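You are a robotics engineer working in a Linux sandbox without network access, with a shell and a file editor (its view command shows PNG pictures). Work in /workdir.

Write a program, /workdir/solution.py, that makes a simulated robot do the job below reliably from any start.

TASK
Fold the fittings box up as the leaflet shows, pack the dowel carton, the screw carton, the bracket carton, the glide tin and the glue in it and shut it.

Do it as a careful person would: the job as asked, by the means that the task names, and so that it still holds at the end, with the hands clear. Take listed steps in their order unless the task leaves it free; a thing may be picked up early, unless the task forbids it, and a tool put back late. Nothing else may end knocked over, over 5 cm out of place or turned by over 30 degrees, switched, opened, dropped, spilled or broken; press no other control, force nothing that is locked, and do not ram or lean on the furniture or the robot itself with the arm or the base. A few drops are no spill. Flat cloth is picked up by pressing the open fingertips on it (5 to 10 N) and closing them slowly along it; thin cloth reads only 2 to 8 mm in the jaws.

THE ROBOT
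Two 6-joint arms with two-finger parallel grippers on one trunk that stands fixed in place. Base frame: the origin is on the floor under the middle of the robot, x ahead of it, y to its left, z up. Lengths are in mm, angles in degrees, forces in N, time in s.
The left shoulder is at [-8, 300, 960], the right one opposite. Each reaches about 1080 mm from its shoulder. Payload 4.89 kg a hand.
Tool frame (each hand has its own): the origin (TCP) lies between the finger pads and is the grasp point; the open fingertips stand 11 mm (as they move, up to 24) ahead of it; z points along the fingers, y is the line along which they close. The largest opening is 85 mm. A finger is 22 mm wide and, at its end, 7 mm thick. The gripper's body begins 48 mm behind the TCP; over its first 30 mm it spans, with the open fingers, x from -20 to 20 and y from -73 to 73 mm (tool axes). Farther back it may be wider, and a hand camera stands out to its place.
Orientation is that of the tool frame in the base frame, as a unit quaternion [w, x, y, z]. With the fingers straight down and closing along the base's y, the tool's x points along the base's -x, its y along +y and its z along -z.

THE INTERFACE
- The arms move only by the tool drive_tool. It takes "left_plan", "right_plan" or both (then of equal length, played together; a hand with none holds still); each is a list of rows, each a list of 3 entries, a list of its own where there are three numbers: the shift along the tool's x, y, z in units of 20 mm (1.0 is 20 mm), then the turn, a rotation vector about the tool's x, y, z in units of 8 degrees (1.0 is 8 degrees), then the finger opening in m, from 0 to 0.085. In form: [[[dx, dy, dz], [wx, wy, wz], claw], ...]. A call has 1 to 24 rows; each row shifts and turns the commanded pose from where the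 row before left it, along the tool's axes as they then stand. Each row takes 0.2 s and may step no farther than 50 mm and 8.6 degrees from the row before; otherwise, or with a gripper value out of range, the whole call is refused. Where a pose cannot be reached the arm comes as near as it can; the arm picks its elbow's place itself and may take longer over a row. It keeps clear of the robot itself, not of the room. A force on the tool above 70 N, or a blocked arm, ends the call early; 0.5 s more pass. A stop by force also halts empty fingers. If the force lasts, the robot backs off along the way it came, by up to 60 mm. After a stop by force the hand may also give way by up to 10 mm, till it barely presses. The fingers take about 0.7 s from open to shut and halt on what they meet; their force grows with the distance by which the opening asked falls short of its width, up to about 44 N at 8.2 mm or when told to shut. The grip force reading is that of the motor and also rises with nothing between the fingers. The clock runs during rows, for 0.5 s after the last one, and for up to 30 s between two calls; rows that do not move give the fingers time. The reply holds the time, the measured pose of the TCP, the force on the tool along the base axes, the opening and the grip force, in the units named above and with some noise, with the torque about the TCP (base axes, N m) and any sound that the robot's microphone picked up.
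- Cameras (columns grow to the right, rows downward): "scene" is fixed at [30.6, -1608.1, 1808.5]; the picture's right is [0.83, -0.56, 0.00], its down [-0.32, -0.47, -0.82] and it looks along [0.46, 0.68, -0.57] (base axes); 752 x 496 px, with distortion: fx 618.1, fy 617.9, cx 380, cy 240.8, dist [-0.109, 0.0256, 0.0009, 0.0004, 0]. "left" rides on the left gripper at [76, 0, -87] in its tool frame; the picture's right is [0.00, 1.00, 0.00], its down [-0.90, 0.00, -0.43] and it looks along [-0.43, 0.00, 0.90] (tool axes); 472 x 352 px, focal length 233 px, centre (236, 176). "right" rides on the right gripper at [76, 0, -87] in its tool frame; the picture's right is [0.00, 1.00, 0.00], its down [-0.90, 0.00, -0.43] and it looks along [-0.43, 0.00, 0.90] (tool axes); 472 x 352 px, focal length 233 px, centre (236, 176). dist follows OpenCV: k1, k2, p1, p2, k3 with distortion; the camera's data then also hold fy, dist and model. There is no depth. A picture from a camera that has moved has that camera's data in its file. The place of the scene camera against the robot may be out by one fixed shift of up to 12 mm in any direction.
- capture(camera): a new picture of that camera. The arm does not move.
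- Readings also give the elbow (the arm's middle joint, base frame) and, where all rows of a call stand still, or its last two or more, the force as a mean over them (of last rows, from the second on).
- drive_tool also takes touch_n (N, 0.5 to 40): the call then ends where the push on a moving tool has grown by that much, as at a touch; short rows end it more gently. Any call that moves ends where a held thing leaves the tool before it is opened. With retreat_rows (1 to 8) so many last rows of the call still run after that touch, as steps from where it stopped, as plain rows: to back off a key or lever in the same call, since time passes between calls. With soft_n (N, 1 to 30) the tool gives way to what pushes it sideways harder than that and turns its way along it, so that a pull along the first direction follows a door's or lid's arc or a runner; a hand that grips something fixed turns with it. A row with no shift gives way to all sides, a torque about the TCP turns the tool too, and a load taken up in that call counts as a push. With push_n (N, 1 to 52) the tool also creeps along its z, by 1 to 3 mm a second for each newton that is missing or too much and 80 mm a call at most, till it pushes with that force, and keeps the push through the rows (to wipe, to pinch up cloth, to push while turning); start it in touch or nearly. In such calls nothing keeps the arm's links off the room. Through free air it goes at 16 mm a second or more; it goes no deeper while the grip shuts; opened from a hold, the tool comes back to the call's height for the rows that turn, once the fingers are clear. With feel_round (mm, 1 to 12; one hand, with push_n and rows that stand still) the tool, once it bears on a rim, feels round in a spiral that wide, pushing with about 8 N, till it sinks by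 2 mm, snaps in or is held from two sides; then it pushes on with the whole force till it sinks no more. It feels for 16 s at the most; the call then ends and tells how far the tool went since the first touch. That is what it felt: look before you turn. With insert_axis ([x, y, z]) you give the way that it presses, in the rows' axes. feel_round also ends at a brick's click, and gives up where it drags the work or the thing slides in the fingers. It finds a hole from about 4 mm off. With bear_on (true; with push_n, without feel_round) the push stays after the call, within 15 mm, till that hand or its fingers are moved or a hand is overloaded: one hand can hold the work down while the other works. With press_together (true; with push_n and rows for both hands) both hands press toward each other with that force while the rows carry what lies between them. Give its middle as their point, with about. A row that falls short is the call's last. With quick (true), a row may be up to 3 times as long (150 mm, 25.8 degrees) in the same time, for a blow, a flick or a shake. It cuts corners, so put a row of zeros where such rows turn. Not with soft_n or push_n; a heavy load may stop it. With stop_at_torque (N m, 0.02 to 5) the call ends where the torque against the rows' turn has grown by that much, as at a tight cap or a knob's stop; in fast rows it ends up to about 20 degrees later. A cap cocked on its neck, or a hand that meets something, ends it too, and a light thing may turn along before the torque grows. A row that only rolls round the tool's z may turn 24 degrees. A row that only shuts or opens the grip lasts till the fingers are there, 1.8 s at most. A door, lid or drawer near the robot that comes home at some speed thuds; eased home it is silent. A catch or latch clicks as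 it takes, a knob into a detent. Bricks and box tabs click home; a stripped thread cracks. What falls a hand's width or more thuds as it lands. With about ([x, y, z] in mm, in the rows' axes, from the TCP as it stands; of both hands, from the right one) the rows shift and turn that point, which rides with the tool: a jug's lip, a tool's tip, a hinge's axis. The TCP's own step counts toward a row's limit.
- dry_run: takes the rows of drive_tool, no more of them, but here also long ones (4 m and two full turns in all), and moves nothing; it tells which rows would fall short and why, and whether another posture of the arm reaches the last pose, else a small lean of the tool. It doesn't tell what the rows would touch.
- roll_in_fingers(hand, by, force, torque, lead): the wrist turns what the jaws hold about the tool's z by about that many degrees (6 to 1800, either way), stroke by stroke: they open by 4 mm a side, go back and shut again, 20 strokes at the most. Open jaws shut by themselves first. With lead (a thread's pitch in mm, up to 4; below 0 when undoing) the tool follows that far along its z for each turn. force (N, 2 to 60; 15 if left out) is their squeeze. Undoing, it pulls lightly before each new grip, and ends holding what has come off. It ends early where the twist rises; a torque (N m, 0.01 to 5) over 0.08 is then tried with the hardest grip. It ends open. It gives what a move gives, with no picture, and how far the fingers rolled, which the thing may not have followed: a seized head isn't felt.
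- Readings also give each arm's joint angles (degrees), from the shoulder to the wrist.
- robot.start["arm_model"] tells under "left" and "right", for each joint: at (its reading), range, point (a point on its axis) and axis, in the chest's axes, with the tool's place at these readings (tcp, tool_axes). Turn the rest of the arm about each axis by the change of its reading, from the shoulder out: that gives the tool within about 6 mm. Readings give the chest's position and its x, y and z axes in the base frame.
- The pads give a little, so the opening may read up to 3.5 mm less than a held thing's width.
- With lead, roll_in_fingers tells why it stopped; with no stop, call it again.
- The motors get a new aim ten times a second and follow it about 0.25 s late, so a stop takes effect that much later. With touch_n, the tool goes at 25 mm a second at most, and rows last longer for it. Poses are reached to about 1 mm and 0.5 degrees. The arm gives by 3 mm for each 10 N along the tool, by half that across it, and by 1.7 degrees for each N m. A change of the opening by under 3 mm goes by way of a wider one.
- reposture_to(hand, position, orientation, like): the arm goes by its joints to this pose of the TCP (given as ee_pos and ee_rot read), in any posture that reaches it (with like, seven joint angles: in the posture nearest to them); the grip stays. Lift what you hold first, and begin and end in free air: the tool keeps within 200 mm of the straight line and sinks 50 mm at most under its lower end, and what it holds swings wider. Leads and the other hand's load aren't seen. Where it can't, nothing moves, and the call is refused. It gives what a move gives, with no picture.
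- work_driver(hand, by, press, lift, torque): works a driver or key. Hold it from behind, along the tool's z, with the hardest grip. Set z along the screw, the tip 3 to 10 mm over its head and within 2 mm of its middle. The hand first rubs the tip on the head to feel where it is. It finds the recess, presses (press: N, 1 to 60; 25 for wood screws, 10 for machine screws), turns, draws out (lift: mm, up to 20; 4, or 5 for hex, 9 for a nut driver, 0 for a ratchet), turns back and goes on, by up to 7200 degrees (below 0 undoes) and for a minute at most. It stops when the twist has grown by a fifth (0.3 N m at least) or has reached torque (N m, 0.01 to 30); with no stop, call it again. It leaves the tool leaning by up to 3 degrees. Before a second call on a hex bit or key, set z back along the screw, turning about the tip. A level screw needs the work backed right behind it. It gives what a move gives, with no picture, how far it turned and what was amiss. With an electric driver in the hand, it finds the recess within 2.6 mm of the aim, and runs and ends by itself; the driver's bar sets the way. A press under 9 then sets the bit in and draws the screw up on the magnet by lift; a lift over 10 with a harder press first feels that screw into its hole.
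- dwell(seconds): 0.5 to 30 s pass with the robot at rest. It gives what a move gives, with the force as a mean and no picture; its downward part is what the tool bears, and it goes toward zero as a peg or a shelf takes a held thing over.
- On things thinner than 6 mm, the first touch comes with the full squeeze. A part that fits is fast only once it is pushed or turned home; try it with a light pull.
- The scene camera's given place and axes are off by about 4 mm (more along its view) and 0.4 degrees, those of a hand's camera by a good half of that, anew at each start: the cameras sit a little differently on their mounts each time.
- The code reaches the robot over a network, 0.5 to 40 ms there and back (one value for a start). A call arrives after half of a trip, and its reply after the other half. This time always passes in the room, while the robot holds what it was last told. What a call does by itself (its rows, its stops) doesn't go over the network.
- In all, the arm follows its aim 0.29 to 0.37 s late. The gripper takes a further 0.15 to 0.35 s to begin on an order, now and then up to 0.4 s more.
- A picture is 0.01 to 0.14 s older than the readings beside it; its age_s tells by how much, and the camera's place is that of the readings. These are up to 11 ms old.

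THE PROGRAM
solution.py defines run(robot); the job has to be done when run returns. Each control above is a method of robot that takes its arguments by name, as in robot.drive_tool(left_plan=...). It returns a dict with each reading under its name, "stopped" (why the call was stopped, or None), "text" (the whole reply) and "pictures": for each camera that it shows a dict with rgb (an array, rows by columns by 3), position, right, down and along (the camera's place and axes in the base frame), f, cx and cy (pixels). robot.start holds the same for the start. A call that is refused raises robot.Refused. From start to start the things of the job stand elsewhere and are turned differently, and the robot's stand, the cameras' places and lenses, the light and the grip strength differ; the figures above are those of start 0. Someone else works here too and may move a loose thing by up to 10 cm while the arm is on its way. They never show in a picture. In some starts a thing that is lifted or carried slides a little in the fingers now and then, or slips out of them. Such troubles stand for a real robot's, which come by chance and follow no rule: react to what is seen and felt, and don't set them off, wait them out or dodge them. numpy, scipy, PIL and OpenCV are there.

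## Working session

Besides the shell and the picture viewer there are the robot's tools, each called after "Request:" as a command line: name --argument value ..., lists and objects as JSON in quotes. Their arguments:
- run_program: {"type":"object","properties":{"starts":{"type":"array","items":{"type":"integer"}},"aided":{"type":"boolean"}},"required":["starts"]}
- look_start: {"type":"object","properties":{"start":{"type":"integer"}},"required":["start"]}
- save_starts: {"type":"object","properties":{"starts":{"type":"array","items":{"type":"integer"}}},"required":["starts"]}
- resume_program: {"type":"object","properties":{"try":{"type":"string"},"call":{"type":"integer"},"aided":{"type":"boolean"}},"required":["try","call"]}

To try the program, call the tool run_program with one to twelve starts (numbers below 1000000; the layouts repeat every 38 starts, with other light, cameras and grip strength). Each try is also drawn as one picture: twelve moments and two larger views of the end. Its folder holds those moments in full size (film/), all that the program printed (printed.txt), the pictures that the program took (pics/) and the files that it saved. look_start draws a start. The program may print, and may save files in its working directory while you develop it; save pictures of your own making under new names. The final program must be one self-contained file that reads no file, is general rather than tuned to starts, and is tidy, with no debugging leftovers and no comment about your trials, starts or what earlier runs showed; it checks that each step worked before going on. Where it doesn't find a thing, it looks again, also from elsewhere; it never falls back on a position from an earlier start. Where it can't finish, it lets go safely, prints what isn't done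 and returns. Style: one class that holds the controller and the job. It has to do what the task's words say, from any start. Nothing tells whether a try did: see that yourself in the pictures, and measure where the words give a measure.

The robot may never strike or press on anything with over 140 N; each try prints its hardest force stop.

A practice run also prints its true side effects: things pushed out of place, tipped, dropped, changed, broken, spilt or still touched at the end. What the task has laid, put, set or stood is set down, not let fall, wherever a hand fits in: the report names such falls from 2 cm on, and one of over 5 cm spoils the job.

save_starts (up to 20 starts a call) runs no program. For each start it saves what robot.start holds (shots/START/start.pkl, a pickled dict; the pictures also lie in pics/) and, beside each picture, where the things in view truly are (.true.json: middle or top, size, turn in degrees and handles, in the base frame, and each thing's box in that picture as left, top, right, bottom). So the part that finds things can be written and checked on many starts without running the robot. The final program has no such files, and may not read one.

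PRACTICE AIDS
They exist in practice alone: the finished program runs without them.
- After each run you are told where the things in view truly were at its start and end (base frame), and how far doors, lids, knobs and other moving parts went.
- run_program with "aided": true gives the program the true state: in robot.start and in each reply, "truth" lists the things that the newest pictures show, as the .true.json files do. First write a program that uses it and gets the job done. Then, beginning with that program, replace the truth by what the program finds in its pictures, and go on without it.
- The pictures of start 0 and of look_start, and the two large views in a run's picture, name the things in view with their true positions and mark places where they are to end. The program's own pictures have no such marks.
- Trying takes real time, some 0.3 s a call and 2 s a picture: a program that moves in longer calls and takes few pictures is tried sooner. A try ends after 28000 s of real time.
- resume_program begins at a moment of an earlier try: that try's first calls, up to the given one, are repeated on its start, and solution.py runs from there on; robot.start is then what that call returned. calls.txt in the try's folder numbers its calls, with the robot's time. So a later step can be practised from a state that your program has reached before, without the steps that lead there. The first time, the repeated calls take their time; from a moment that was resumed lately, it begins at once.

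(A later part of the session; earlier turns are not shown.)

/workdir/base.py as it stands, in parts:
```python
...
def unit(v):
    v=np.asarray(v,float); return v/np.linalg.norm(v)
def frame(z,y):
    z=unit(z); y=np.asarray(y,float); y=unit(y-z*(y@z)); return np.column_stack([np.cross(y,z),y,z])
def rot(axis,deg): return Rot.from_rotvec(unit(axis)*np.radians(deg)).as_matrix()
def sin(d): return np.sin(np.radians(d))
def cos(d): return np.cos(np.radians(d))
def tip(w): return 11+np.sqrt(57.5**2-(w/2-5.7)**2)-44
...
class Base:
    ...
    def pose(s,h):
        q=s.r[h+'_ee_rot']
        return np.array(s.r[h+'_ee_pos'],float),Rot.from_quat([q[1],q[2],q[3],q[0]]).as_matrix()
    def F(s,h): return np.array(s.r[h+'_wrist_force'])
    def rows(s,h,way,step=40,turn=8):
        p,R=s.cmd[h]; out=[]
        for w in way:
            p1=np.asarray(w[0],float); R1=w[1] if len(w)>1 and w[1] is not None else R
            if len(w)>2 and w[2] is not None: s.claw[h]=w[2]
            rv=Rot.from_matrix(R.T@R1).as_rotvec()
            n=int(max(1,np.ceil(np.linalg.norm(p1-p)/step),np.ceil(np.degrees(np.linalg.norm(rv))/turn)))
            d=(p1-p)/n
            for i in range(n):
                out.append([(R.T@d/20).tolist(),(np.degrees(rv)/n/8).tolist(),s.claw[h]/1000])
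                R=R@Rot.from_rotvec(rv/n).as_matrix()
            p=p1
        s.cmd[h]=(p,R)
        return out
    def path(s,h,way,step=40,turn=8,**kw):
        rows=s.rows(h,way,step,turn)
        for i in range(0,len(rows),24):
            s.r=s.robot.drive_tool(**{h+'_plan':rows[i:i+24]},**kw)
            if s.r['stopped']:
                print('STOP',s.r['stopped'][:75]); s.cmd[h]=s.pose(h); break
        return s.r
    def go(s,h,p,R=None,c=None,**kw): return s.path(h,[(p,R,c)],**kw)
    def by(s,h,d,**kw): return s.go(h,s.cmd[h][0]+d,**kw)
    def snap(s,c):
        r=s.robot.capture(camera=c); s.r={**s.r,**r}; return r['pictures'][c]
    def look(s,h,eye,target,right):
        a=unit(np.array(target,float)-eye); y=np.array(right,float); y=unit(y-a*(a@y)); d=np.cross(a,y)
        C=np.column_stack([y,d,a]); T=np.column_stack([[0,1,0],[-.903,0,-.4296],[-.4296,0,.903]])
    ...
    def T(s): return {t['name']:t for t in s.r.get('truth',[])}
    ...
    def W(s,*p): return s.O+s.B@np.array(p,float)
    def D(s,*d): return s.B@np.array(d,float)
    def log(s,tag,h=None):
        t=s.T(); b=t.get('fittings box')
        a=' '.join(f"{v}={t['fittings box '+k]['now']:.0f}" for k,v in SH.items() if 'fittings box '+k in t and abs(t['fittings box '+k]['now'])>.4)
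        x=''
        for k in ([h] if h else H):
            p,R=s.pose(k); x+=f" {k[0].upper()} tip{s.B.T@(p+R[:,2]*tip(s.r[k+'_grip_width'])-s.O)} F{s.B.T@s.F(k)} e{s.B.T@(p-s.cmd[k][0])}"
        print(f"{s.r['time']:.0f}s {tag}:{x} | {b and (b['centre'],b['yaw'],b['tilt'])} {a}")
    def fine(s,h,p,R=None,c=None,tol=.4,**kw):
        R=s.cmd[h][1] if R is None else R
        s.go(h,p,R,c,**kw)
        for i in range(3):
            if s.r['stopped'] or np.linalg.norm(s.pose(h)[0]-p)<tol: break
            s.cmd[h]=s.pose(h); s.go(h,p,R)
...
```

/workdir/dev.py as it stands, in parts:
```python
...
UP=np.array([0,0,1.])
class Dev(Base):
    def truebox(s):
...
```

Request:
resume_program --try "009_start10" --call 38 --aided true

```text
start 10: the program ran to its end; ended at 121 s after 17 calls; force stops 3, the hardest at 70 N; side effects: none; picture: runs/010_start10/film.png
truly, at the start (base frame, mm): fittings box middle [769.0, -367.0, 741.0], turned 175.0 degrees; dowel carton middle [642.0, -113.0, 753.0], turned 96.0 degrees; fittings box inside top [769.0, -368.0, 743.0], turned 175.0 degrees; screw carton middle [662.0, -17.0, 752.0], turned 71.0 degrees; bracket carton middle [939.0, -176.0, 754.0], turned 30.0 degrees; glide tin middle [781.0, -107.0, 751.0], turned 172.0 degrees; glue middle [837.0, -16.0, 750.0], turned -42.0 degrees; fittings box right side middle [642.0, -356.0, 741.0], turned to 0.0 degrees (shut 90.0, open 0.0); fittings box right back ear middle [632.0, -471.0, 741.0], turned to 0.0 degrees (shut 90.0, open 0.0); fittings box right front ear middle [653.0, -238.0, 741.0], turned to -0.0 degrees (shut 90.0, open 0.0); fittings box right lid wing middle [632.0, -587.0, 741.0], turned to 0.0 degrees (shut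 90.0, open 0.0); fittings box back wall middle [758.0, -483.0, 741.0], turned to -0.0 degrees (shut 90.0, open 0.0); fittings box front wall middle [779.0, -250.0, 741.0], turned to -0.0 degrees (shut 90.0, open 0.0); fittings box wall top middle [781.0, -222.0, 741.0], turned to -0.0 degrees (shut 90.0, open 0.0); fittings box inner wall middle [784.0, -194.0, 741.0], turned to -0.0 degrees (shut 90.0, open 0.0); fittings box lid middle [749.0, -594.0, 741.0], turned to 0.0 degrees (shut 90.0, open 0.0)
truly, at the end (base frame, mm): fittings box middle [746.0, -275.0, 741.0], turned 175.0 degrees; dowel carton middle [662.0, -1001.0, 753.0], turned 46.0 degrees; fittings box inside top [746.0, -277.0, 743.0], turned 175.0 degrees; screw carton middle [752.0, -960.0, 752.0], turned -38.0 degrees; bracket carton middle [829.0, -899.0, 754.0], turned -32.0 degrees; glide tin middle [663.0, -773.0, 751.0], turned 136.0 degrees; glue middle [752.0, -852.0, 750.0], turned -32.0 degrees; fittings box front wall middle [755.0, -159.0, 742.0], turned to 0.3 degrees (shut 90.0, open 0.0); fittings box right side middle [620.0, -265.0, 742.0], turned to 0.6 degrees (shut 90.0, open 0.0); fittings box back wall middle [737.0, -391.0, 741.0], turned to -0.0 degrees (shut 90.0, open 0.0); fittings box left side middle [872.0, -285.0, 742.0], turned to 0.4 degrees (shut 90.0, open 0.0); fittings box wall top middle [758.0, -130.0, 742.0], turned to -0.0 degrees (shut 90.0, open 0.0); fittings box right front ear middle [629.0, -148.0, 742.0], turned to 0.3 degrees (shut 90.0, open 0.0); fittings box inner wall middle [760.0, -103.0, 742.0], turned to -0.0 degrees (shut 90.0, open 0.0); fittings box left front ear middle [881.0, -168.0, 742.0], turned to 0.1 degrees (shut 90.0,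 open 0.0); fittings box right back ear middle [611.0, -381.0, 742.0], turned to 1.1 degrees (shut 90.0, open 0.0)
truly, parts that move: fittings box right side turns from 90 (shut) to 0 (open) degrees: 0 at the start, 0 to 0.6 on the way, 0.6 at the end; fittings box right back ear turns from 90 (shut) to 0 (open) degrees: 0 at the start, 0 to 1.1 on the way, 1.1 at the end; fittings box right front ear turns from 90 (shut) to 0 (open) degrees: -0 at the start, -0 to 0.3 on the way, 0.3 at the end; fittings box right lid wing turns from 90 (shut) to 0 (open) degrees: 0 at the start, 0 to 0 on the way, 0 at the end; fittings box back wall turns from 90 (shut) to 0 (open) degrees: -0 at the start, -0 to 0.1 on the way, -0 at the end; fittings box front wall turns from 90 (shut) to 0 (open) degrees: -0 at the start, -0 to 0.5 on the way, 0.3 at the end; fittings box wall top turns from 90 (shut) to 0 (open) degrees: -0 at the start, -0 to -0 on the way, -0 at the end; fittings box inner wall turns from 90 (shut) to 0 (open) degrees: -0 at the start, -0 to -0 on the way, -0 at the end
box [ 768.8 -366.8  740. ] 174.93 10
98s push: R tip[-0.4 40.3  2.4] F[ 3.6 -0.3 10.3] e[ 0.  -0.1 -0.2] | ([769.0, -367.0, 741.0], 175.0, 0) 
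100s drag 10 4: R tip[ 5.7 18.2  2.4] F[-2.1  4.  10.1] e[-1.1  2.1 -0.5] | ([766.0, -353.0, 741.0], 175.0, 0) 
102s drag 10 4: R tip[13.  -7.2  2.2] F[-1.1  2.2 10. ] e[-1.   1.2 -0.7] | ([762.0, -336.0, 741.0], 175.0, 0) 
103s push: R tip[12.9 -7.2  1.8] F[ 1.6  3.2 24.1] e[-1.   1.1 -1.1] | ([762.0, -336.0, 741.0], 175.0, 0) 
105s drag 25 4: R tip[ 18.5 -28.8   1.8] F[-0.2  9.9 25.6] e[-2.7  3.9 -1.3] | ([759.0, -322.0, 741.0], 175.0, 0) 
107s drag 25 4: R tip[ 26.7 -55.1   2.1] F[ 0.9  7.9 22.2] e[-1.6  2.1 -1. ] | ([753.0, -303.0, 741.0], 175.0, 0) Rbe=1 Lbe=1 fw=0
108s push: R tip[ 26.7 -55.2   1.9] F[ 1.   5.5 24.8] e[-1.6  2.  -1.2] | ([753.0, -303.0, 741.0], 175.0, 0) Rbe=1 Lbe=1 fw=0
110s drag 25 12: R tip[ 32.5 -79.2   1.8] F[ 0.7  6.7 27.3] e[-3.   2.4 -1.3] | ([750.0, -286.0, 741.0], 175.0, 0) Rs=0 Rbe=1 Lbe=1 fw=0
STOP stopped in row 3 (right hand): the force on the tool passed its limit at 70
110s drag 25 12: R tip[ 33.3 -82.9   2.4] F[1.4 0.  3.6] e[0. 0. 0.] | ([749.0, -283.0, 741.0], 175.0, 0) Rs=0 Rbe=1
112s push: R tip[ 32.9 -82.5   1.6] F[12.5  0.1 41. ] e[-0.3  0.5 -1. ] | ([749.0, -283.0, 741.0], 175.0, 0) Rs=0 Rbe=1
STOP stopped in row 3 (right hand): the force on the tool passed its limit at 70
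113s drag 40 8: R tip[ 32.7 -85.    2. ] F[ 1.  -0.7  5.7] e[0. 0. 0.] | ([749.0, -282.0, 741.0], 175.0, 0) Rs=0 Rbe=1
STOP stopped in row 4 (right hand): the force on the tool passed its limit at 70
114s drag 40 8: R tip[ 33.8 -97.    1.6] F[ 2.5 -0.4  4.7] e[0. 0. 0.] | ([748.0, -274.0, 741.0], 175.0, 0) Rs=1 Rbe=1
116s turn: R tip[ 30.1 -97.8   1.3] F[ 2.5 -1.2 29.6] e[-3.7 -0.7 -0.7] | ([749.0, -274.0, 741.0], 175.0, 0) Rs=1 Rbe=1
[0.47, 0.26, -0.47]
box [ 748.8 -273.8  740. ] 174.95 10
118s turn: R tip[-0.3 -8.   1. ] F[-6.9 -5.7 28.6] e[-5.9 -1.7 -1.4] | ([749.0, -274.0, 741.0], 175.0, 0) Rs=1 Rbe=1
[0.65, 0.2, -0.64]
box [ 748.8 -273.8  740. ] 174.95 10
120s turn: R tip[-0.9 -8.7  0.6] F[-8.  -6.7 29. ] e[-6.5 -2.4 -1.8] | ([749.0, -274.0, 741.0], 175.0, 0) Rs=1 Lbe=1
[0.64, 0.26, -0.69]
box [ 748.9 -273.8  740. ] 175.0 10
STOP stopped in row 3 (right hand): the held thing left the tool; the commanded 
box [ 746. -275.  740.] 175.48 10
```

```bash
cd /workdir; python3 - <<'E'
s=open('base.py').read()
old=s[s.index("    def path(s"):s.index("    def go(s")]
new='''    def path(s,h,way,step=40,turn=8,**kw):
        rows=s.rows(h,way,step,turn); end=s.cmd[h]
        for i in range(0,len(rows),24):
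            s.r=s.robot.drive_tool(**{h+'_plan':rows[i:i+24]},**kw)
            if s.r['stopped']:
                if 'as much as was asked' not in s.r['stopped']: print('STOP',s.r['stopped'][:75])
                s.cmd[h]=s.pose(h)
                if 'held thing left' in s.r['stopped'] and not getattr(s,'carry',False):
                    k=int(s.r['stopped'].split('row ')[1].split()[0])+i-1
                    return s.path(h,s.trace[k:],step,turn,**kw)
                break
        return s.r
'''
s=s.replace(old,new)
s=s.replace("p,R=s.cmd[h]; out=[]","p,R=s.cmd[h]; out=[]; s.trace=[]")
s=s.replace("                R=R@Rot.from_rotvec(rv/n).as_matrix()\n","                R=R@Rot.from_rotvec(rv/n).as_matrix(); s.trace.append((p+d*(i+1),R,s.claw[h]))\n")
open('base.py','w').write(s)
E
cat > solution.py <<'E'
import sys,os
sys.path.insert(0,'/workdir')
from dev import *
def run(robot):
    b=Dev(robot); b.flat=True; b.truebox(); W=b.W; D=b.D
    h='right'; b.claw[h]=85; b.claw['left']=0
    b.by(h,UP*10); b.go(h,b.cmd[h][0],rot(UP,90)@b.cmd[h][1]); b.by(h,UP*-15,touch_n=3)
    for n,step in ((4,4),(10,4),(10,10)):
        b.path(h,[(b.cmd[h][0],)]*4,push_n=n); b.log('push',h)
        b.go(h,b.cmd[h][0]+[0,30,0],rot(UP,3)@b.cmd[h][1],step=step,push_n=n); b.log(f'drag {n} {step}',h); b.truebox()
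    b.by(h,UP*20); b.go(h,W(0,375,40)); b.snap(h);b.truebox(); R=frame(-UP,D(1,0,0))
    if R[:,1]@b.cmd[h][1][:,1]<0: R=frame(-UP,D(-1,0,0))
    b.fine(h,W(0,372,15),R); b.by(h,UP*-10,touch_n=2); b.by(h,UP*.5); b.log('down',h)
    b.by(h,D(0,-20,0),step=5); b.log('push',h); b.truebox()
    for k in range(2):
        c=W(0,80,0); p,R=b.cmd[h]; Q=rot(UP,3)
        b.go(h,c+Q@(p-c)+D(0,-40,0),Q@R,step=8); b.log('push',h); b.truebox()
    b.by(h,D(0,10,0));b.by(h,UP*200); b.snap(h); b.truebox()
E
```

```text
(no output)
```

Request:
resume_program --try "009_start10" --call 38 --aided true

```text
start 10: the program ran to its end; ended at 128 s after 25 calls; force stops 0; side effects: none; picture: runs/011_start10/film.png
truly, at the start (base frame, mm): fittings box middle [769.0, -367.0, 741.0], turned 175.0 degrees; dowel carton middle [642.0, -113.0, 753.0], turned 96.0 degrees; fittings box inside top [769.0, -368.0, 743.0], turned 175.0 degrees; screw carton middle [662.0, -17.0, 752.0], turned 71.0 degrees; bracket carton middle [939.0, -176.0, 754.0], turned 30.0 degrees; glide tin middle [781.0, -107.0, 751.0], turned 172.0 degrees; glue middle [837.0, -16.0, 750.0], turned -42.0 degrees; fittings box right side middle [642.0, -356.0, 741.0], turned to 0.0 degrees (shut 90.0, open 0.0); fittings box right back ear middle [632.0, -471.0, 741.0], turned to 0.0 degrees (shut 90.0, open 0.0); fittings box right front ear middle [653.0, -238.0, 741.0], turned to -0.0 degrees (shut 90.0, open 0.0); fittings box right lid wing middle [632.0, -587.0, 741.0], turned to 0.0 degrees (shut 90.0, open 0.0); fittings box back wall middle [758.0, -483.0, 741.0], turned to -0.0 degrees (shut 90.0, open 0.0); fittings box front wall middle [779.0, -250.0, 741.0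], turned to -0.0 degrees (shut 90.0, open 0.0); fittings box wall top middle [781.0, -222.0, 741.0], turned to -0.0 degrees (shut 90.0, open 0.0); fittings box inner wall middle [784.0, -194.0, 741.0], turned to -0.0 degrees (shut 90.0, open 0.0); fittings box lid middle [749.0, -594.0, 741.0], turned to 0.0 degrees (shut 90.0, open 0.0)
truly, at the end (base frame, mm): fittings box middle [759.0, -210.0, 742.0], turned -176.0 degrees; dowel carton middle [662.0, -1001.0, 753.0], turned 46.0 degrees; fittings box inside top [759.0, -212.0, 743.0], turned -176.0 degrees; screw carton middle [752.0, -960.0, 752.0], turned -38.0 degrees; bracket carton middle [829.0, -899.0, 754.0], turned -32.0 degrees; glide tin middle [663.0, -773.0, 751.0], turned 136.0 degrees; glue middle [752.0, -852.0, 750.0], turned -32.0 degrees; fittings box lid flap middle [782.0, -545.0, 742.0], turned to -0.1 degrees (shut 90.0, open 0.0); fittings box lid middle [775.0, -438.0, 742.0], turned to 0.0 degrees (shut 90.0, open 0.0); fittings box left lid wing middle [891.0, -433.0, 742.0], turned to 0.0 degrees (shut 90.0, open 0.0); fittings box right lid wing middle [659.0, -450.0, 742.0], turned to 0.0 degrees (shut 90.0, open 0.0); fittings box back wall middle [767.0, -327.0, 742.0], turned to -0.0 degrees (shut 90.0, open 0.0); fittings box left back ear middle [893.0, -318.0, 742.0], turned to 0.1 degrees (shut 90.0, open 0.0); fittings box right back ear middle [641.0, -335.0, 742.0], turned to 0.2 degrees (shut 90.0, open 0.0); box leaflet middle [1104.0, -411.0, 873.0], turned -95.0 degrees
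truly, parts that move: fittings box right side turns from 90 (shut) to 0 (open) degrees: 0 at the start, 0 to 0.2 on the way, 0.2 at the end; fittings box right back ear turns from 90 (shut) to 0 (open) degrees: 0 at the start, 0 to 0.2 on the way, 0.2 at the end; fittings box right front ear turns from 90 (shut) to 0 (open) degrees: -0 at the start, -0 to -0 on the way, 0 at the end; fittings box right lid wing turns from 90 (shut) to 0 (open) degrees: 0 at the start, 0 to 0 on the way, 0 at the end; fittings box back wall turns from 90 (shut) to 0 (open) degrees: -0 at the start, -0 to -0 on the way, -0 at the end; fittings box front wall turns from 90 (shut) to 0 (open) degrees: -0 at the start, -0 to -0 on the way, 0 at the end; fittings box wall top turns from 90 (shut) to 0 (open) degrees: -0 at the start, -0 to -0 on the way, 0 at the end; fittings box inner wall turns from 90 (shut) to 0 (open) degrees: -0 at the start, -0 to -0 on the way, -0 at the end
box [ 768.8 -366.8  740. ] 174.94 11
103s push: R tip[ 1.1 39.3  2.7] F[1.8 0.5 4.9] e[ 0.   0.  -0.2] | ([769.0, -367.0, 741.0], 175.0, 0) 
105s drag 4 4: R tip[3.5 9.7 2.9] F[0.4 1.1 3.6] e[-0.3  0.3  0. ] | ([769.0, -349.0, 741.0], 176.0, 0) 
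box [ 768.9 -349.   740. ] 175.53 11
106s push: R tip[ 2.3 27.4  2.7] F[1.7 1.8 8.2] e[-0.3  0.3 -0.2] | ([769.0, -349.0, 741.0], 176.0, 0) 
108s drag 10 4: R tip[ 4.3 -1.3  2.2] F[-0.8  3.3 10.4] e[-0.6  1.5 -1.2] | ([770.0, -327.0, 741.0], 177.0, 0) 
box [ 769.6 -326.5  740. ] 177.06 11
110s push: R tip[ 3.6 21.   2.2] F[1.5 3.7 8.6] e[-0.7  1.4 -1.2] | ([770.0, -327.0, 741.0], 177.0, 0) 
111s drag 10 10: R tip[ 6.  -9.2  1.5] F[0.2 3.6 8.9] e[ 0.1  1.1 -2.2] | ([768.0, -306.0, 741.0], 178.0, 0) 
box [ 768.4 -305.7  740. ] 178.35 11
STOP stopped in row 1 (right hand): the held thing left the tool; the commanded 
box [ 768.5 -305.9  740. ] 178.36 10
121s down: R tip[ -0.4 370.9  -0.2] F[-0.5 -0.4 -0.3] e[-0.1  0.2 -0.5] | ([768.0, -306.0, 741.0], 178.0, 0) 
122s push: R tip[ -0.5 351.5   0.4] F[ 1.1  0.4 -0.5] e[-0.1  0.8  0.1] | ([769.0, -290.0, 741.0], 178.0, 0) 
box [ 768.7 -290.   740. ] 178.47 10
124s push: R tip[-14.3 325.9   1.2] F[ 0.1  0.6 -0.4] e[ 0.6 -0.3  0.9] | ([766.0, -248.0, 741.0], -179.0, 0) 
box [ 765.7 -248.5  740. ] 180.9 9
126s push: R tip[-18.4 329.    1.1] F[0.3 0.9 0.2] e[0.1 1.6 0.8] | ([759.0, -211.0, 741.0], -176.0, 0) 
box [ 759.  -210.8  740. ] 183.97 9
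box [ 759.1 -210.6  740. ] 183.96 8
```

```bash
cd /workdir; cat >> dev.py <<'E'
    # box-frame helpers
    def P(s,h,t,R,c=0):
        Rw=s.B@R; return (s.W(*t)-Rw[:,2]*tip(c),Rw,c)
    def tipb(s,h):
        p,R=s.pose(h); return s.B.T@(p+R[:,2]*tip(s.r[h+'_grip_width'])-s.O)
    def Fb(s,h): return s.B.T@s.F(h)
    def run(s,h,pts,R,c=0,**kw): return s.path(h,[s.P(h,t,R,c) for t in pts],**kw)
    def rise(s,h,z=110):
        p=s.cmd[h][0].copy(); p[2]=max(p[2],764+z); s.go(h,p)
    def holdb(s,h,x,y,R,n=45):
        low=11*abs(R[2,0])+7.5*abs(R[2,1])
        s.rise(h); s.run(h,[(x,y,110)],R); s.fine(h,*s.P(h,(x,y,9+low),R)); s.by(h,-UP*12,touch_n=3); s.press(h,n)
    def press(s,h,n):
        s.path(h,[(s.cmd[h][0],)]*5,push_n=n,bear_on=True,insert_axis=(s.cmd[h][1].T@-UP).tolist())
    def lift(s,h,p0,o,L,R,top=32,half=11,n=6,more=1.2):
        p0=np.array(p0,float); o=np.array(o,float)
        s.fine(h,*s.P(h,p0+o*(L+half+5)+UP*5,R)); s.by(h,-UP*9,touch_n=2); s.by(h,UP*.3)
        s.by(h,s.B@-o*12,touch_n=n); s.log('edge',h)
        t=s.tipb(h); L1=(t-p0)@o-half; z=t[2]
        s.run(h,[p0+o*(half+(L1-more)*cos(a))+UP*(z+(L1-more)*sin(a)) for a in np.arange(0,top+1,4)],R,step=5); s.log('lifted',h)
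        s.run(h,[p0+o*(L1+half+6)+UP*(L*sin(top)*.6),p0+o*(L1+half+6)+UP*2],R,step=10)
        return L1
    def sweep(s,h,p0,o,L,R,a0,a1,half=11):
        p0=np.array(p0,float); o=np.array(o,float); pts=[]
        for a in np.r_[np.arange(a0,a1,7),a1]:
            if a<=90: r=L*cos(a)+1.5*sin(a)-1; z=max(1.5,L*sin(a)-9)
            else: r=(L-9)*cos(a)+1.5*sin(a); z=1.5+(L-9)*sin(a)-1.5*cos(a)
            pts.append(p0+o*(r+half)+UP*z)
        s.run(h,pts+[pts[-1]]*2,R,step=9); s.log(f'swept {a1}',h)
        return pts
    def ear(s,h,sx,sy,R,side=68,a1=155,r=38):
        u=np.array([cos(side)*sx,0,sin(side)]); n=np.array([-sin(side)*sx,0,cos(side)]); e=np.array([0,sy,0.])
        pv=np.array([101.5*sx,88.2*sy,1.5])+u*26; pts=[]
        for a in np.r_[np.arange(-20,a1,12),a1]:
            d=e*cos(a)+n*sin(a); m=e*sin(a)-n*cos(a); mh=unit(m*[1,1,0])
            q=pv+d*r+mh*(1.5+11*abs(mh@R[:,0])+7.5*abs(mh@R[:,1])); q[2]=20+max(0,d[2]*r); pts.append(q)
        s.run(h,[np.r_[pts[0][:2],75],pts[0]],R)
        s.run(h,pts+[pts[-1]]*2,R,step=10); s.log(f'ear {sx} {sy}',h)
        back=pts[::-1][1:7]
        s.run(h,back+[np.r_[back[-1][:2],75]],R,step=15); s.log('off',h)
def lean(d,t,x):
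    """tool pointing down and t degrees toward d, tool x as near x as it can be"""
    z=np.array(d,float)*sin(t)-UP*cos(t); return frame(z,np.cross(z,x))
E
cat > solution.py <<'E'
import sys,os
sys.path.insert(0,'/workdir')
from dev import *
def run(robot):
    b=Dev(robot); b.flat=True; W=b.W; D=b.D
    h='right'; b.claw[h]=85; b.claw['left']=0; b.snap(h); b.truebox()
    R=frame(-UP,D(1,0,0))
    if R[:,1]@b.cmd[h][1][:,1]<0: R=frame(-UP,D(-1,0,0))
    b.fine(h,W(0,372,15),R); b.by(h,UP*-10,touch_n=2); b.by(h,UP*.5)
    b.by(h,D(0,-10,0),step=5); c=W(0,80,0); p,R=b.cmd[h]; Q=rot(UP,-3)
    b.go(h,c+Q@(p-c)+D(0,-50,0),Q@R,step=8); b.by(h,D(0,10,0)); b.rise(h,200)
    V=lean([0,1,0],0,[1,0,0])
    b.run(h,[(60,0,250)],V); b.snap(h); b.truebox(); b.flat=False
    b.run(h,[(-170,60,130)],V)
    b.holdb('left',0,-55,lean([0,1,0],20,[0,-1,0]),45); b.log('hold')
    for sx in (-1,1):
        b.run(h,[(sx*170,60,100),(sx*170,-20,40)],V); b.snap(h); b.snap('left')
        L=b.lift(h,(101.5*sx,-20,0),(sx,0,0),50,V); b.log('down',h)
        b.run(h,[(sx*168,30,2)],V)
        pts=b.sweep(h,(101.5*sx,30,0),(sx,0,0),L,V,12,135)
        b.r=robot.dwell(seconds=20 if sx<0 else 1); b.snap('left')
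        b.run(h,pts[::-1][2:12:2]+[(sx*150,60,100)],V,step=15); b.log('off'); b.snap(h)
    for sx in (1,-1):
        b.ear(h,sx,1,V); b.snap(h)
    b.run(h,[(-100,200,150)],V); b.snap('scene')
E
```

```text
(no output)
```

Request:
resume_program --try "011_start10" --call 25 --aided true

```text
start 10: the program ran to its end; ended at 180 s after 68 calls; force stops 0; side effects: kit box is still touched; glide tin was let fall 4 cm into its place; picture: runs/012_start10/film.png
truly, at the start (base frame, mm): fittings box middle [769.0, -367.0, 741.0], turned 175.0 degrees; dowel carton middle [642.0, -113.0, 753.0], turned 96.0 degrees; fittings box inside top [769.0, -368.0, 743.0], turned 175.0 degrees; screw carton middle [662.0, -17.0, 752.0], turned 71.0 degrees; bracket carton middle [939.0, -176.0, 754.0], turned 30.0 degrees; glide tin middle [781.0, -107.0, 751.0], turned 172.0 degrees; glue middle [837.0, -16.0, 750.0], turned -42.0 degrees; fittings box right side middle [642.0, -356.0, 741.0], turned to 0.0 degrees (shut 90.0, open 0.0); fittings box right back ear middle [632.0, -471.0, 741.0], turned to 0.0 degrees (shut 90.0, open 0.0); fittings box right front ear middle [653.0, -238.0, 741.0], turned to -0.0 degrees (shut 90.0, open 0.0); fittings box right lid wing middle [632.0, -587.0, 741.0], turned to 0.0 degrees (shut 90.0, open 0.0); fittings box back wall middle [758.0, -483.0, 741.0], turned to -0.0 degrees (shut 90.0, open 0.0); fittings box front wall middle [779.0, -250.0, 741.0], turned to -0.0 degrees (shut 90.0, open 0.0); fittings box wall top middle [781.0, -222.0, 741.0], turned to -0.0 degrees (shut 90.0, open 0.0); fittings box inner wall middle [784.0, -194.0, 741.0], turned to -0.0 degrees (shut 90.0, open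 0.0); fittings box lid middle [749.0, -594.0, 741.0], turned to 0.0 degrees (shut 90.0, open 0.0)
truly, at the end (base frame, mm): fittings box middle [783.0, -313.0, 741.0], turned 173.0 degrees; dowel carton middle [662.0, -1001.0, 753.0], turned 46.0 degrees; fittings box inside top [783.0, -315.0, 743.0], turned 173.0 degrees; screw carton middle [752.0, -960.0, 752.0], turned -38.0 degrees; bracket carton middle [829.0, -899.0, 754.0], turned -32.0 degrees; fittings box front wall middle [798.0, -197.0, 741.0], turned to 0.1 degrees (shut 90.0, open 0.0); fittings box wall top middle [802.0, -169.0, 742.0], turned to -0.1 degrees (shut 90.0, open 0.0); fittings box inner wall middle [806.0, -142.0, 742.0], turned to -0.0 degrees (shut 90.0, open 0.0); fittings box right front ear middle [673.0, -180.0, 742.0], turned to 0.0 degrees (shut 90.0, open 0.0); fittings box left front ear middle [907.0, -211.0, 765.0], turned to -0.0 degrees (shut 90.0, open 0.0); fittings box right side middle [658.0, -297.0, 742.0], turned to 2.3 degrees (shut 90.0, open 0.0); fittings box left side middle [892.0, -327.0, 765.0], turned to 71.9 degrees (shut 90.0, open 0.0); fittings box left back ear middle [854.0, -416.0, 774.0], turned to 79.1 degrees (shut 90.0, open 0.0); fittings box left lid wing middle [869.0, -558.0, 742.0], turned to -0.0 degrees (shut 90.0, open 0.0); fittings box back wall middle [769.0, -429.0, 741.0], turned to 0.0 degrees (shut 90.0, open 0.0); fittings box lid middle [754.0, -540.0, 742.0], turned to -0.0 degrees (shut 90.0, open 0.0)
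truly, parts that move: fittings box right side turns from 90 (shut) to 0 (open) degrees: 0 at the start, 0 to 2.3 on the way, 2.3 at the end; fittings box right back ear turns from 90 (shut) to 0 (open) degrees: 0 at the start, 0 to 0 on the way, 0 at the end; fittings box right front ear turns from 90 (shut) to 0 (open) degrees: -0 at the start, -0 to -0 on the way, 0 at the end; fittings box right lid wing turns from 90 (shut) to 0 (open) degrees: 0 at the start, 0 to 0 on the way, 0 at the end; fittings box back wall turns from 90 (shut) to 0 (open) degrees: -0 at the start, -0 to 0.1 on the way, 0 at the end; fittings box front wall turns from 90 (shut) to 0 (open) degrees: -0 at the start, -0 to 0.1 on the way, 0.1 at the end; fittings box wall top turns from 90 (shut) to 0 (open) degrees: -0 at the start, -0.1 to -0 on the way, -0.1 at the end; fittings box inner wall turns from 90 (shut) to 0 (open) degrees: -0 at the start, -0 to -0 on the way, -0 at the end
box [ 768.8 -366.8  740. ] 174.95 10
box [ 779.2 -311.7  740. ] 172.24 10
93s hold: L tip[ 10.8 -67.1   5.7] F[13.5 -6.  41.7] e[ 0.4  0.2 -0.8] R tip[-168.9   57.3  132. ] F[ 1.5  0.3 -0.1] e[ 1.3 -2.8  2. ] | ([779.0, -312.0, 741.0], 172.0, 0) 
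103s edge: R tip[-163.1  -19.7    0.2] F[ 0.2 -0.1  0.3] e[0. 0. 0.] | ([780.0, -312.0, 741.0], 172.0, 0) Ls=1
105s lifted: R tip[-154.6  -19.8   27.7] F[-0.2  0.2  0.2] e[-0.2  0.2  1.3] | ([780.0, -312.0, 741.0], 172.0, 0) 
107s down: R tip[-169.1  -20.8    2.9] F[-0.1  0.1  0.4] e[ 0.  -0.8  0.9] | ([780.0, -312.0, 741.0], 172.0, 0) 
113s swept 135: R tip[-82.7  29.3  41.3] F[ 8.4  1.6 16.8] e[ 1.4 -0.8  9.3] | ([780.0, -312.0, 741.0], 172.0, 0) Ls=127
136s off: L tip[  8.3 -66.3   5.8] F[ 7.1 -3.2 44.2] e[-1.9  0.9 -0.7] R tip[-148.9   58.9  100.5] F[-0.2 -0.  -0.1] e[ 1.1 -1.1  0.5] | ([781.0, -313.0, 741.0], 172.0, 0) Ls=79
147s edge: R tip[159.8 -19.4  -0.2] F[ 2.5 -1.   0.9] e[0. 0. 0.] | ([782.0, -313.0, 741.0], 172.0, 0) Ls=79
149s lifted: R tip[151.5 -20.   24.5] F[-0.2  0.2  0.5] e[0.1 0.  0.3] | ([782.0, -313.0, 741.0], 172.0, 0) Ls=79
151s down: R tip[165.6 -19.5   2.5] F[ 0.7 -0.5  0.6] e[-0.   0.5  0.5] | ([782.0, -313.0, 741.0], 172.0, 0) Ls=79
157s swept 135: R tip[86.1 30.5 29.9] F[-0.5  0.3  0.6] e[-0.3  0.5  0.2] | ([783.0, -313.0, 741.0], 173.0, 0) Rs=2 Ls=79
161s off: L tip[  6.8 -66.2   5.7] F[ 1.5 -1.  42.1] e[-3.4  1.  -0.8] R tip[149.8  60.3  98.5] F[-0.3  0.2  0.1] e[ 0.   0.4 -1.5] | ([783.0, -313.0, 741.0], 173.0, 0) Rs=2 Ls=79
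167s ear 1 1: R tip[83.2 60.8 26. ] F[-0.6 -0.5  0.4] e[ 0.1  0.5 -0. ] | ([783.0, -313.0, 741.0], 173.0, 0) Rs=2 Ls=79
169s off: R tip[77.3 99.1 74.9] F[0.5 0.8 0.3] e[ 1.1  0.3 -0.1] | ([783.0, -313.0, 741.0], 173.0, 0) Rs=2 Ls=79
176s ear -1 1: R tip[-83.4  61.7  27.1] F[-0.2  0.1  0.7] e[-0.1  1.4  1.1] | ([783.0, -313.0, 741.0], 173.0, 0) Rs=2 Ls=75 Lbe=152
178s off: R tip[-75.5  98.8  75.4] F[-0.   0.1  0.4] e[ 1.  -0.   0.4] | ([783.0, -313.0, 741.0], 173.0, 0) Rs=2 Ls=72 Lbe=79
```

```bash
cd /workdir; tail -2 runs/011_start10/calls.txt; python3 - <<'E'
s=open('dev.py').read()
old=s[s.index("    def lift(s"):s.index("    def sweep(s")]
new='''    def lift(s,h,p0,o,L,R,top=28,half=11,n=13):
        p0=np.array(p0,float); o=np.array(o,float)
        s.fine(h,*s.P(h,p0+o*(L+half+5)+UP*5,R)); s.by(h,-UP*9,touch_n=2); s.by(h,UP*.2)
        s.by(h,s.B@-o*12,touch_n=5); s.log('edge',h)
        t=s.tipb(h); L1=(t-p0)@o-half; z=t[2]; more=0
        for k in range(4):
            f=s.Fb(h)@o
            if f>n-3: break
            d=min(2.5,(n-f)/5); more+=d; s.by(h,s.B@-o*d)
        s.log(f'pressed {more:.1f}',h)
        s.run(h,[p0+o*(half+(L1-more)*cos(a))+UP*(z+(L1-more)*sin(a)) for a in np.arange(0,top+1,4)],R,step=5); s.log('lifted',h)
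        s.run(h,[p0+o*(L1+half+6)+UP*(L*sin(top)*.6),p0+o*(L1+half+6)+UP*2],R,step=10)
        return L1
'''
open('dev.py','w').write(s.replace(old,new))
s=open('solution.py').read()
s=s.replace("seconds=20 if sx<0 else 1","seconds=30 if sx<0 else 8").replace("lean([0,1,0],20,[0,-1,0])","lean([0,1,0],15,[0,-1,0])")
open('solution.py','w').write(s)
E
```

```text
62 128.3 s drive_tool
63 128.3 s capture
```

Request:
resume_program --try "011_start10" --call 63 --aided true

```text
start 10: the program ran to its end; ended at 262 s after 72 calls; force stops 0; side effects: kit box is still touched; picture: runs/013_start10/film.png
truly, at the start (base frame, mm): fittings box middle [769.0, -367.0, 741.0], turned 175.0 degrees; dowel carton middle [642.0, -113.0, 753.0], turned 96.0 degrees; fittings box inside top [769.0, -368.0, 743.0], turned 175.0 degrees; screw carton middle [662.0, -17.0, 752.0], turned 71.0 degrees; bracket carton middle [939.0, -176.0, 754.0], turned 30.0 degrees; glide tin middle [781.0, -107.0, 751.0], turned 172.0 degrees; glue middle [837.0, -16.0, 750.0], turned -42.0 degrees; fittings box right side middle [642.0, -356.0, 741.0], turned to 0.0 degrees (shut 90.0, open 0.0); fittings box right back ear middle [632.0, -471.0, 741.0], turned to 0.0 degrees (shut 90.0, open 0.0); fittings box right front ear middle [653.0, -238.0, 741.0], turned to -0.0 degrees (shut 90.0, open 0.0); fittings box right lid wing middle [632.0, -587.0, 741.0], turned to 0.0 degrees (shut 90.0, open 0.0); fittings box back wall middle [758.0, -483.0, 741.0], turned to -0.0 degrees (shut 90.0, open 0.0); fittings box front wall middle [779.0, -250.0, 741.0], turned to -0.0 degrees (shut 90.0, open 0.0); fittings box wall top middle [781.0, -222.0, 741.0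], turned to -0.0 degrees (shut 90.0, open 0.0); fittings box inner wall middle [784.0, -194.0, 741.0], turned to -0.0 degrees (shut 90.0, open 0.0); fittings box lid middle [749.0, -594.0, 741.0], turned to 0.0 degrees (shut 90.0, open 0.0)
truly, at the end (base frame, mm): fittings box middle [764.0, -156.0, 741.0], turned -179.0 degrees; fittings box inside top [764.0, -158.0, 743.0], turned -179.0 degrees; screw carton middle [752.0, -960.0, 752.0], turned -38.0 degrees; bracket carton middle [829.0, -899.0, 754.0], turned -32.0 degrees; glide tin middle [663.0, -773.0, 751.0], turned 136.0 degrees; glue middle [752.0, -852.0, 750.0], turned -32.0 degrees; fittings box front wall middle [762.0, -40.0, 742.0], turned to 0.1 degrees (shut 90.0, open 0.0); fittings box wall top middle [762.0, -11.0, 742.0], turned to -0.0 degrees (shut 90.0, open 0.0); fittings box inner wall middle [761.0, 17.0, 742.0], turned to -0.0 degrees (shut 90.0, open 0.0); fittings box left front ear middle [871.0, -37.0, 765.0], turned to -0.1 degrees (shut 90.0, open 0.0); fittings box right front ear middle [651.0, -41.0, 765.0], turned to 0.0 degrees (shut 90.0, open 0.0); fittings box left side middle [874.0, -155.0, 765.0], turned to 71.9 degrees (shut 90.0, open 0.0); fittings box right side middle [653.0, -158.0, 765.0], turned to 68.4 degrees (shut 90.0, open 0.0); fittings box left back ear middle [849.0, -247.0, 774.0], turned to 82.3 degrees (shut 90.0, open 0.0); fittings box right back ear middle [681.0, -249.0, 775.0], turned to 84.1 degrees (shut 90.0, open 0.0); fittings box back wall middle [766.0, -273.0, 741.0], turned to 0.0 degrees (shut 90.0, open 0.0)
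truly, parts that move: fittings box right side turns from 90 (shut) to 0 (open) degrees: 0 at the start, 0 to 128.6 on the way, 68.4 at the end; fittings box right back ear turns from 90 (shut) to 0 (open) degrees: 0 at the start, 0 to 161.7 on the way, 84.1 at the end; fittings box right front ear turns from 90 (shut) to 0 (open) degrees: -0 at the start, -0 to -0 on the way, 0 at the end; fittings box right lid wing turns from 90 (shut) to 0 (open) degrees: 0 at the start, 0 to 0 on the way, 0 at the end; fittings box back wall turns from 90 (shut) to 0 (open) degrees: -0 at the start, -0 to 0.1 on the way, 0 at the end; fittings box front wall turns from 90 (shut) to 0 (open) degrees: -0 at the start, -0 to 0.1 on the way, 0.1 at the end; fittings box wall top turns from 90 (shut) to 0 (open) degrees: -0 at the start, -0 to -0 on the way, -0 at the end; fittings box inner wall turns from 90 (shut) to 0 (open) degrees: -0 at the start, -0 to -0 on the way, -0 at the end
box [ 759.1 -210.6  740. ] 183.96 8
box [ 760.9 -155.2  740. ] 181.29 11
157s hold: L tip[ -0.3 -54.5   4.7] F[11.3 -5.9 44.1] e[ 0.1 -0.  -0.6] R tip[-167.8   60.8  132.6] F[-0.2 -0.2 -0.1] e[2.4 0.9 2.6] | ([761.0, -155.0, 741.0], -179.0, 0) 
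164s edge: R tip[-162.5  -20.8   -0.1] F[0.1 0.4 0.5] e[0. 0. 0.] | ([761.0, -155.0, 741.0], -179.0, 0) Ls=1
166s pressed 4.2: R tip[-162.4  -20.5   -0. ] F[-13.7  -3.1  -0.3] e[-3.8  0.3  0.1] | ([761.0, -156.0, 741.0], -179.0, 0) Ls=1
169s lifted: R tip[-157.2  -19.8   21.6] F[-12.5  -3.8   0. ] e[-3.9  0.4  0.2] | ([761.0, -156.0, 741.0], -179.0, 0) Ls=27
170s down: R tip[-168.1  -18.4   -0. ] F[-0.4 -0.4 -0.3] e[ 0.4  1.6 -2. ] | ([761.0, -156.0, 741.0], -179.0, 0) Ls=8
176s swept 135: R tip[-84.9  31.1  31.4] F[-3.3  0.3  1.2] e[-0.2  1.2 -0.2] | ([761.0, -156.0, 741.0], -179.0, 0) Ls=134
209s off: L tip[ -1.6 -53.3   4.7] F[ 7.4 -2.5 44.2] e[-1.2  1.2 -0.6] R tip[-150.1   61.1   97.6] F[ 0.3 -0.4 -0.4] e[-0.1  1.1 -2.4] | ([761.0, -156.0, 741.0], -179.0, 0) Ls=80
219s edge: R tip[161.5 -20.1  -0.2] F[-0.1 -0.4 -0.2] e[0. 0. 0.] | ([762.0, -156.0, 741.0], -179.0, 0) Ls=80
222s pressed 4.5: R tip[161.2 -20.1  -0.2] F[11.3  2.6  1. ] e[ 3.9 -0.1  0. ] | ([762.0, -156.0, 741.0], -179.0, 0) Ls=80
224s lifted: R tip[155.6 -20.   20.4] F[16.2  2.9  1. ] e[ 3.4 -0.1 -0.3] | ([763.0, -156.0, 741.0], -179.0, 0) Rs=24 Ls=80
225s down: R tip[167.6 -20.4   3.1] F[-0.5  0.  -0.1] e[ 0.1 -0.4  1.1] | ([763.0, -156.0, 741.0], -179.0, 0) Rs=6 Ls=80
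232s swept 135: R tip[85.9 28.1 33.2] F[1.4 0.7 3.1] e[ 0.6 -2.   2.3] | ([764.0, -156.0, 741.0], -179.0, 0) Rs=129 Ls=80
243s off: L tip[ -3.9 -53.1   4.8] F[ 2.7 -1.2 44.9] e[-3.3  1.4 -0.6] R tip[149.5  57.8 100.5] F[-0.3 -0.3  0.8] e[-0.5 -2.3  0.5] | ([764.0, -156.0, 741.0], -179.0, 0) Rs=76 Ls=80
249s ear 1 1: R tip[82.8 58.7 27. ] F[0.3 0.1 0. ] e[-0.5 -1.8  1. ] | ([764.0, -156.0, 741.0], -179.0, 0) Rs=71 Ls=80 Rbe=162
251s off: R tip[75.8 98.  75.5] F[-0.2 -0.6  1. ] e[-0.6 -0.9  0.5] | ([764.0, -156.0, 741.0], -179.0, 0) Rs=68 Ls=80 Rbe=84
258s ear -1 1: R tip[-83.5  58.   26.9] F[ 0.4  0.4 -0.7] e[-0.3 -2.4  0.9] | ([764.0, -156.0, 741.0], -179.0, 0) Rs=68 Ls=74 Rbe=84 Lbe=158
260s off: R tip[-77.3  95.8  76.6] F[0.  0.1 0.4] e[-1.  -3.2  1.6] | ([764.0, -156.0, 741.0], -179.0, 0) Rs=68 Ls=72 Rbe=84 Lbe=82
```

```bash
cd /workdir; tail -1 runs/013_start10/calls.txt; cat >> dev.py <<'E'
def sheet(run,names=None,out='/workdir/v/a.png',cols=3,gain=1.5,last=None,scale=1):
    import glob
    f=sorted(glob.glob(f'/workdir/runs/{run}*/pics/*.png'))
    f=[x for x in f if names is None or any(n in x.split('/')[-1] for n in names)]
    if last: f=f[-last:]
    im=[]
    for x in f:
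        a=cv2.resize(cv2.imread(x),(int(472*scale),int(352*scale))); a=np.clip(a*gain,0,255).astype(np.uint8); cv2.putText(a,x.split('/')[-1][:-4],(5,15),0,.5,(0,255,255)); im.append(a)
    im+=[im[0]*0]*(-len(im)%cols)
    cv2.imwrite(out,np.vstack([np.hstack(im[i:i+cols]) for i in range(0,len(im),cols)]))
E
python3 - <<'E'
s=open('/workdir/dev.py').read()
s=s.replace("""        s.path(h,[(s.cmd[h][0],)]*5,push_n=n,bear_on=True,insert_axis=(s.cmd[h][1].T@-UP).tolist())
""","""        s.path(h,[(s.cmd[h][0],)]*5,push_n=n,bear_on=True,insert_axis=(s.cmd[h][1].T@-UP).tolist())
        s.cmd[h]=s.pose(h)
""")
s=s.replace("""        p=s.cmd[h][0].copy(); p[2]=max(p[2],764+z); s.go(h,p)
""","""        p=s.cmd[h][0].copy(); p[2]=max(p[2],764+z); s.go(h,p); s.cmd[h]=s.pose(h)
""")
open('/workdir/dev.py','w').write(s)
E
cat > solution.py <<'E'
import sys,os
sys.path.insert(0,'/workdir')
from dev import *
def run(robot):
    b=Dev(robot); W=b.W; D=b.D; b.claw={'left':0,'right':0}
    b.snap('right'); b.truebox()
    b.rise('left',130); h='left'
    V=lean([-.8,.6,0],14,[1,0,0])
    b.run(h,[(-60,-200,130)],V); b.log('away')
    b.holdb('right',0,50,lean([0,-1,0],15,[0,1,0]),15); b.snap('right'); b.snap('left'); b.truebox(); b.log('hold')
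    b.ear(h,-1,-1,V,side=72); b.snap(h)
    V=lean([-.8,.6,0],0,[1,0,0])
    b.ear(h,1,-1,V); b.snap(h)
    V=lean([0,1,0],0,[0,-1,0])
    b.run(h,[(0,-215,75)],V); b.snap(h); b.press('right',45); b.log('hold')
    b.lift(h,(0,-145,0),(0,-1,0),52,V,top=44); b.log('down',h)
    b.sweep(h,(0,-145,0),(0,-1,0),52,V,12,90); b.snap('right')
    b.run(h,[(0,-158,20),(0,-158,1)],V); b.log('low',h); b.snap('right')
    b.by(h,D(0,10,0),touch_n=8); b.log('apex',h); b.snap('right')
E
```

```text
135 261.9 s capture
```

Request:
resume_program --try "013_start10" --call 135 --aided true

```text
start 10: the program ran to its end; ended at 319 s after 41 calls; force stops 0; side effects: kit box is still touched; kit box inner is still touched; picture: runs/014_start10/film.png
truly, at the start (base frame, mm): fittings box middle [769.0, -367.0, 741.0], turned 175.0 degrees; dowel carton middle [642.0, -113.0, 753.0], turned 96.0 degrees; fittings box inside top [769.0, -368.0, 743.0], turned 175.0 degrees; screw carton middle [662.0, -17.0, 752.0], turned 71.0 degrees; bracket carton middle [939.0, -176.0, 754.0], turned 30.0 degrees; glide tin middle [781.0, -107.0, 751.0], turned 172.0 degrees; glue middle [837.0, -16.0, 750.0], turned -42.0 degrees; fittings box right side middle [642.0, -356.0, 741.0], turned to 0.0 degrees (shut 90.0, open 0.0); fittings box right back ear middle [632.0, -471.0, 741.0], turned to 0.0 degrees (shut 90.0, open 0.0); fittings box right front ear middle [653.0, -238.0, 741.0], turned to -0.0 degrees (shut 90.0, open 0.0); fittings box right lid wing middle [632.0, -587.0, 741.0], turned to 0.0 degrees (shut 90.0, open 0.0); fittings box back wall middle [758.0, -483.0, 741.0], turned to -0.0 degrees (shut 90.0, open 0.0); fittings box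 front wall middle [779.0, -250.0, 741.0], turned to -0.0 degrees (shut 90.0, open 0.0); fittings box wall top middle [781.0, -222.0, 741.0], turned to -0.0 degrees (shut 90.0, open 0.0); fittings box inner wall middle [784.0, -194.0, 741.0], turned to -0.0 degrees (shut 90.0, open 0.0); fittings box lid middle [749.0, -594.0, 741.0], turned to 0.0 degrees (shut 90.0, open 0.0)
truly, at the end (base frame, mm): fittings box middle [766.0, -157.0, 741.0], turned -179.0 degrees; dowel carton middle [662.0, -1001.0, 753.0], turned 46.0 degrees; fittings box inside top [766.0, -159.0, 743.0], turned -179.0 degrees; screw carton middle [752.0, -960.0, 752.0], turned -38.0 degrees; bracket carton middle [829.0, -899.0, 754.0], turned -32.0 degrees; glide tin middle [663.0, -773.0, 751.0], turned 136.0 degrees; glue middle [752.0, -852.0, 750.0], turned -32.0 degrees; fittings box inner wall middle [763.0, -14.0, 773.0], turned to 10.3 degrees (shut 90.0, open 0.0); fittings box wall top middle [763.0, -15.0, 745.0], turned to 78.3 degrees (shut 90.0, open 0.0); fittings box front wall middle [763.0, -40.0, 741.0], turned to -0.1 degrees (shut 90.0, open 0.0); fittings box back wall middle [768.0, -274.0, 741.0], turned to 0.3 degrees (shut 90.0, open 0.0); fittings box left back ear middle [850.0, -247.0, 774.0], turned to 82.3 degrees (shut 90.0, open 0.0); fittings box right back ear middle [683.0, -250.0, 775.0], turned to 84.0 degrees (shut 90.0, open 0.0); fittings box right front ear middle [680.0, -66.0, 775.0], turned to 80.4 degrees (shut 90.0, open 0.0); fittings box left side middle [875.0, -155.0, 765.0], turned to 72.2 degrees (shut 90.0, open 0.0); fittings box right side middle [655.0, -160.0, 765.0], turned to 68.9 degrees (shut 90.0, open 0.0)
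truly, parts that move: fittings box right side turns from 90 (shut) to 0 (open) degrees: 0 at the start, 0 to 128.6 on the way, 68.9 at the end; fittings box right back ear turns from 90 (shut) to 0 (open) degrees: 0 at the start, 0 to 161.7 on the way, 84 at the end; fittings box right front ear turns from 90 (shut) to 0 (open) degrees: -0 at the start, -0 to 80.5 on the way, 80.4 at the end; fittings box right lid wing turns from 90 (shut) to 0 (open) degrees: 0 at the start, 0 to 0 on the way, 0 at the end; fittings box back wall turns from 90 (shut) to 0 (open) degrees: -0 at the start, -0 to 0.3 on the way, 0.3 at the end; fittings box front wall turns from 90 (shut) to 0 (open) degrees: -0 at the start, -0.3 to 8.1 on the way, -0.1 at the end; fittings box wall top turns from 90 (shut) to 0 (open) degrees: -0 at the start, -0 to 78.3 on the way, 78.3 at the end; fittings box inner wall turns from 90 (shut) to 0 (open) degrees: -0 at the start, -0 to 16.8 on the way, 10.3 at the end
box [ 764.3 -156.4  740. ] 180.96 11
266s away: L tip[ -61.7 -200.1  130.1] F[ 0.2 -0.4  0.5] e[-1.8 -0.1  0.1] R tip[-100.5  196.1  151.2] F[-0.2  0.1 -0.4] e[-1.2 -0.5 -1.4] | ([764.0, -156.0, 742.0], -179.0, 0) Lbe=82
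box [ 763.9 -156.2  740. ] 181.14 11
277s hold: L tip[ -62.4 -199.8  130.6] F[-1.2 -1.   0.2] e[-1.4 -0.2  0.6] R tip[-0.6 50.2  4.9] F[ 4.8  0.2 15. ] e[0. 0. 0.] | ([764.0, -156.0, 741.0], -179.0, 0) Rs=68 Ls=72 Rbe=84 Lbe=82
284s ear -1 -1: L tip[-82.4 -60.5  26.2] F[ 1.6 -0.1 -0.3] e[-1.  -0.4  1.2] | ([764.0, -156.0, 741.0], -179.0, 0) Rs=68 Ls=74 Lfe=156 Rbe=84 Lbe=82
286s off: L tip[ -76.5 -100.7   76.6] F[0.2 0.4 0.7] e[-2.7 -1.6  1.6] | ([764.0, -156.0, 741.0], -179.0, 0) Rs=68 Ls=72 Lfe=81 Rbe=84 Lbe=82
293s ear 1 -1: L tip[ 80.5 -60.8  26.5] F[-0.1 -0.4  0.8] e[-2.7 -0.4  0.5] | ([764.0, -156.0, 741.0], -179.0, 0) Rs=72 Ls=72 Lfe=81 Rbe=84 Lbe=82
295s off: L tip[ 74.4 -99.7  75.3] F[ 0.3 -0.4 -0.8] e[-2.  -0.8  0.3] | ([764.0, -156.0, 741.0], -179.0, 0) Rs=69 Ls=72 Lfe=81 Rbe=84 Lbe=82
300s hold: L tip[  -0.3 -214.9   75.4] F[-0.2  0.4  0.2] e[-0.4  0.1  0.4] R tip[-1.1 50.4  4.7] F[10.8 -0.7 44.4] e[0. 0. 0.] | ([764.0, -156.0, 741.0], -179.0, 0) Rs=69 Ls=72 Lfe=81 Rbe=84 Lbe=82
307s edge: L tip[   0.1 -207.2   -0. ] F[ 0.2 -0.   0.3] e[0. 0. 0.] | ([765.0, -156.0, 741.0], -179.0, 0) Rs=69 Ls=72 Lfe=81 Rbe=84 Lbe=82
309s pressed 3.9: L tip[   0.1 -207.    -0. ] F[ -0.4 -12.1   1.3] e[ 0.  -3.4  0. ] | ([765.0, -156.0, 741.0], -179.0, 0) Rs=69 Ls=72 Lfe=81 Rbe=84 Lbe=82
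312s lifted: L tip[  -0.4 -194.4   35. ] F[ -0.3 -11.5   3.4] e[-0.4 -4.1  2.2] | ([766.0, -157.0, 741.0], -179.0, 0) Rs=69 Ls=72 Lfe=81 Rbe=84 Lbe=82 fw=0 wt=24 iw=17
313s down: L tip[  -0.8 -213.4    1.8] F[-0.2  0.2  0.2] e[-0.8 -0.2 -0.2] | ([766.0, -157.0, 741.0], -179.0, 0) Rs=69 Ls=72 Lfe=81 Rbe=84 Lbe=82 wt=7 iw=3
317s swept 90: L tip[   0.4 -156.6   43.4] F[-0.8 -2.8  1.6] e[ 0.4 -0.1  0.4] | ([766.0, -157.0, 741.0], -179.0, 0) Rs=69 Ls=72 Lfe=81 Rbe=84 Lbe=82 fw=8 wt=65 iw=14
318s low: L tip[   0.3 -156.4   16.6] F[ 4.8 -4.5 28. ] e[ 0.5  1.3 15.6] | ([766.0, -157.0, 741.0], -179.0, 0) Rs=69 Ls=72 Lfe=81 Rbe=84 Lbe=82 wt=72 iw=16
319s apex: L tip[   0.1 -155.2   17. ] F[ 0.7 -2.2  3.8] e[0. 0. 0.] | ([766.0, -157.0, 741.0], -179.0, 0) Rs=69 Ls=72 Lfe=81 Rbe=84 Lbe=82 wt=78 iw=10
```

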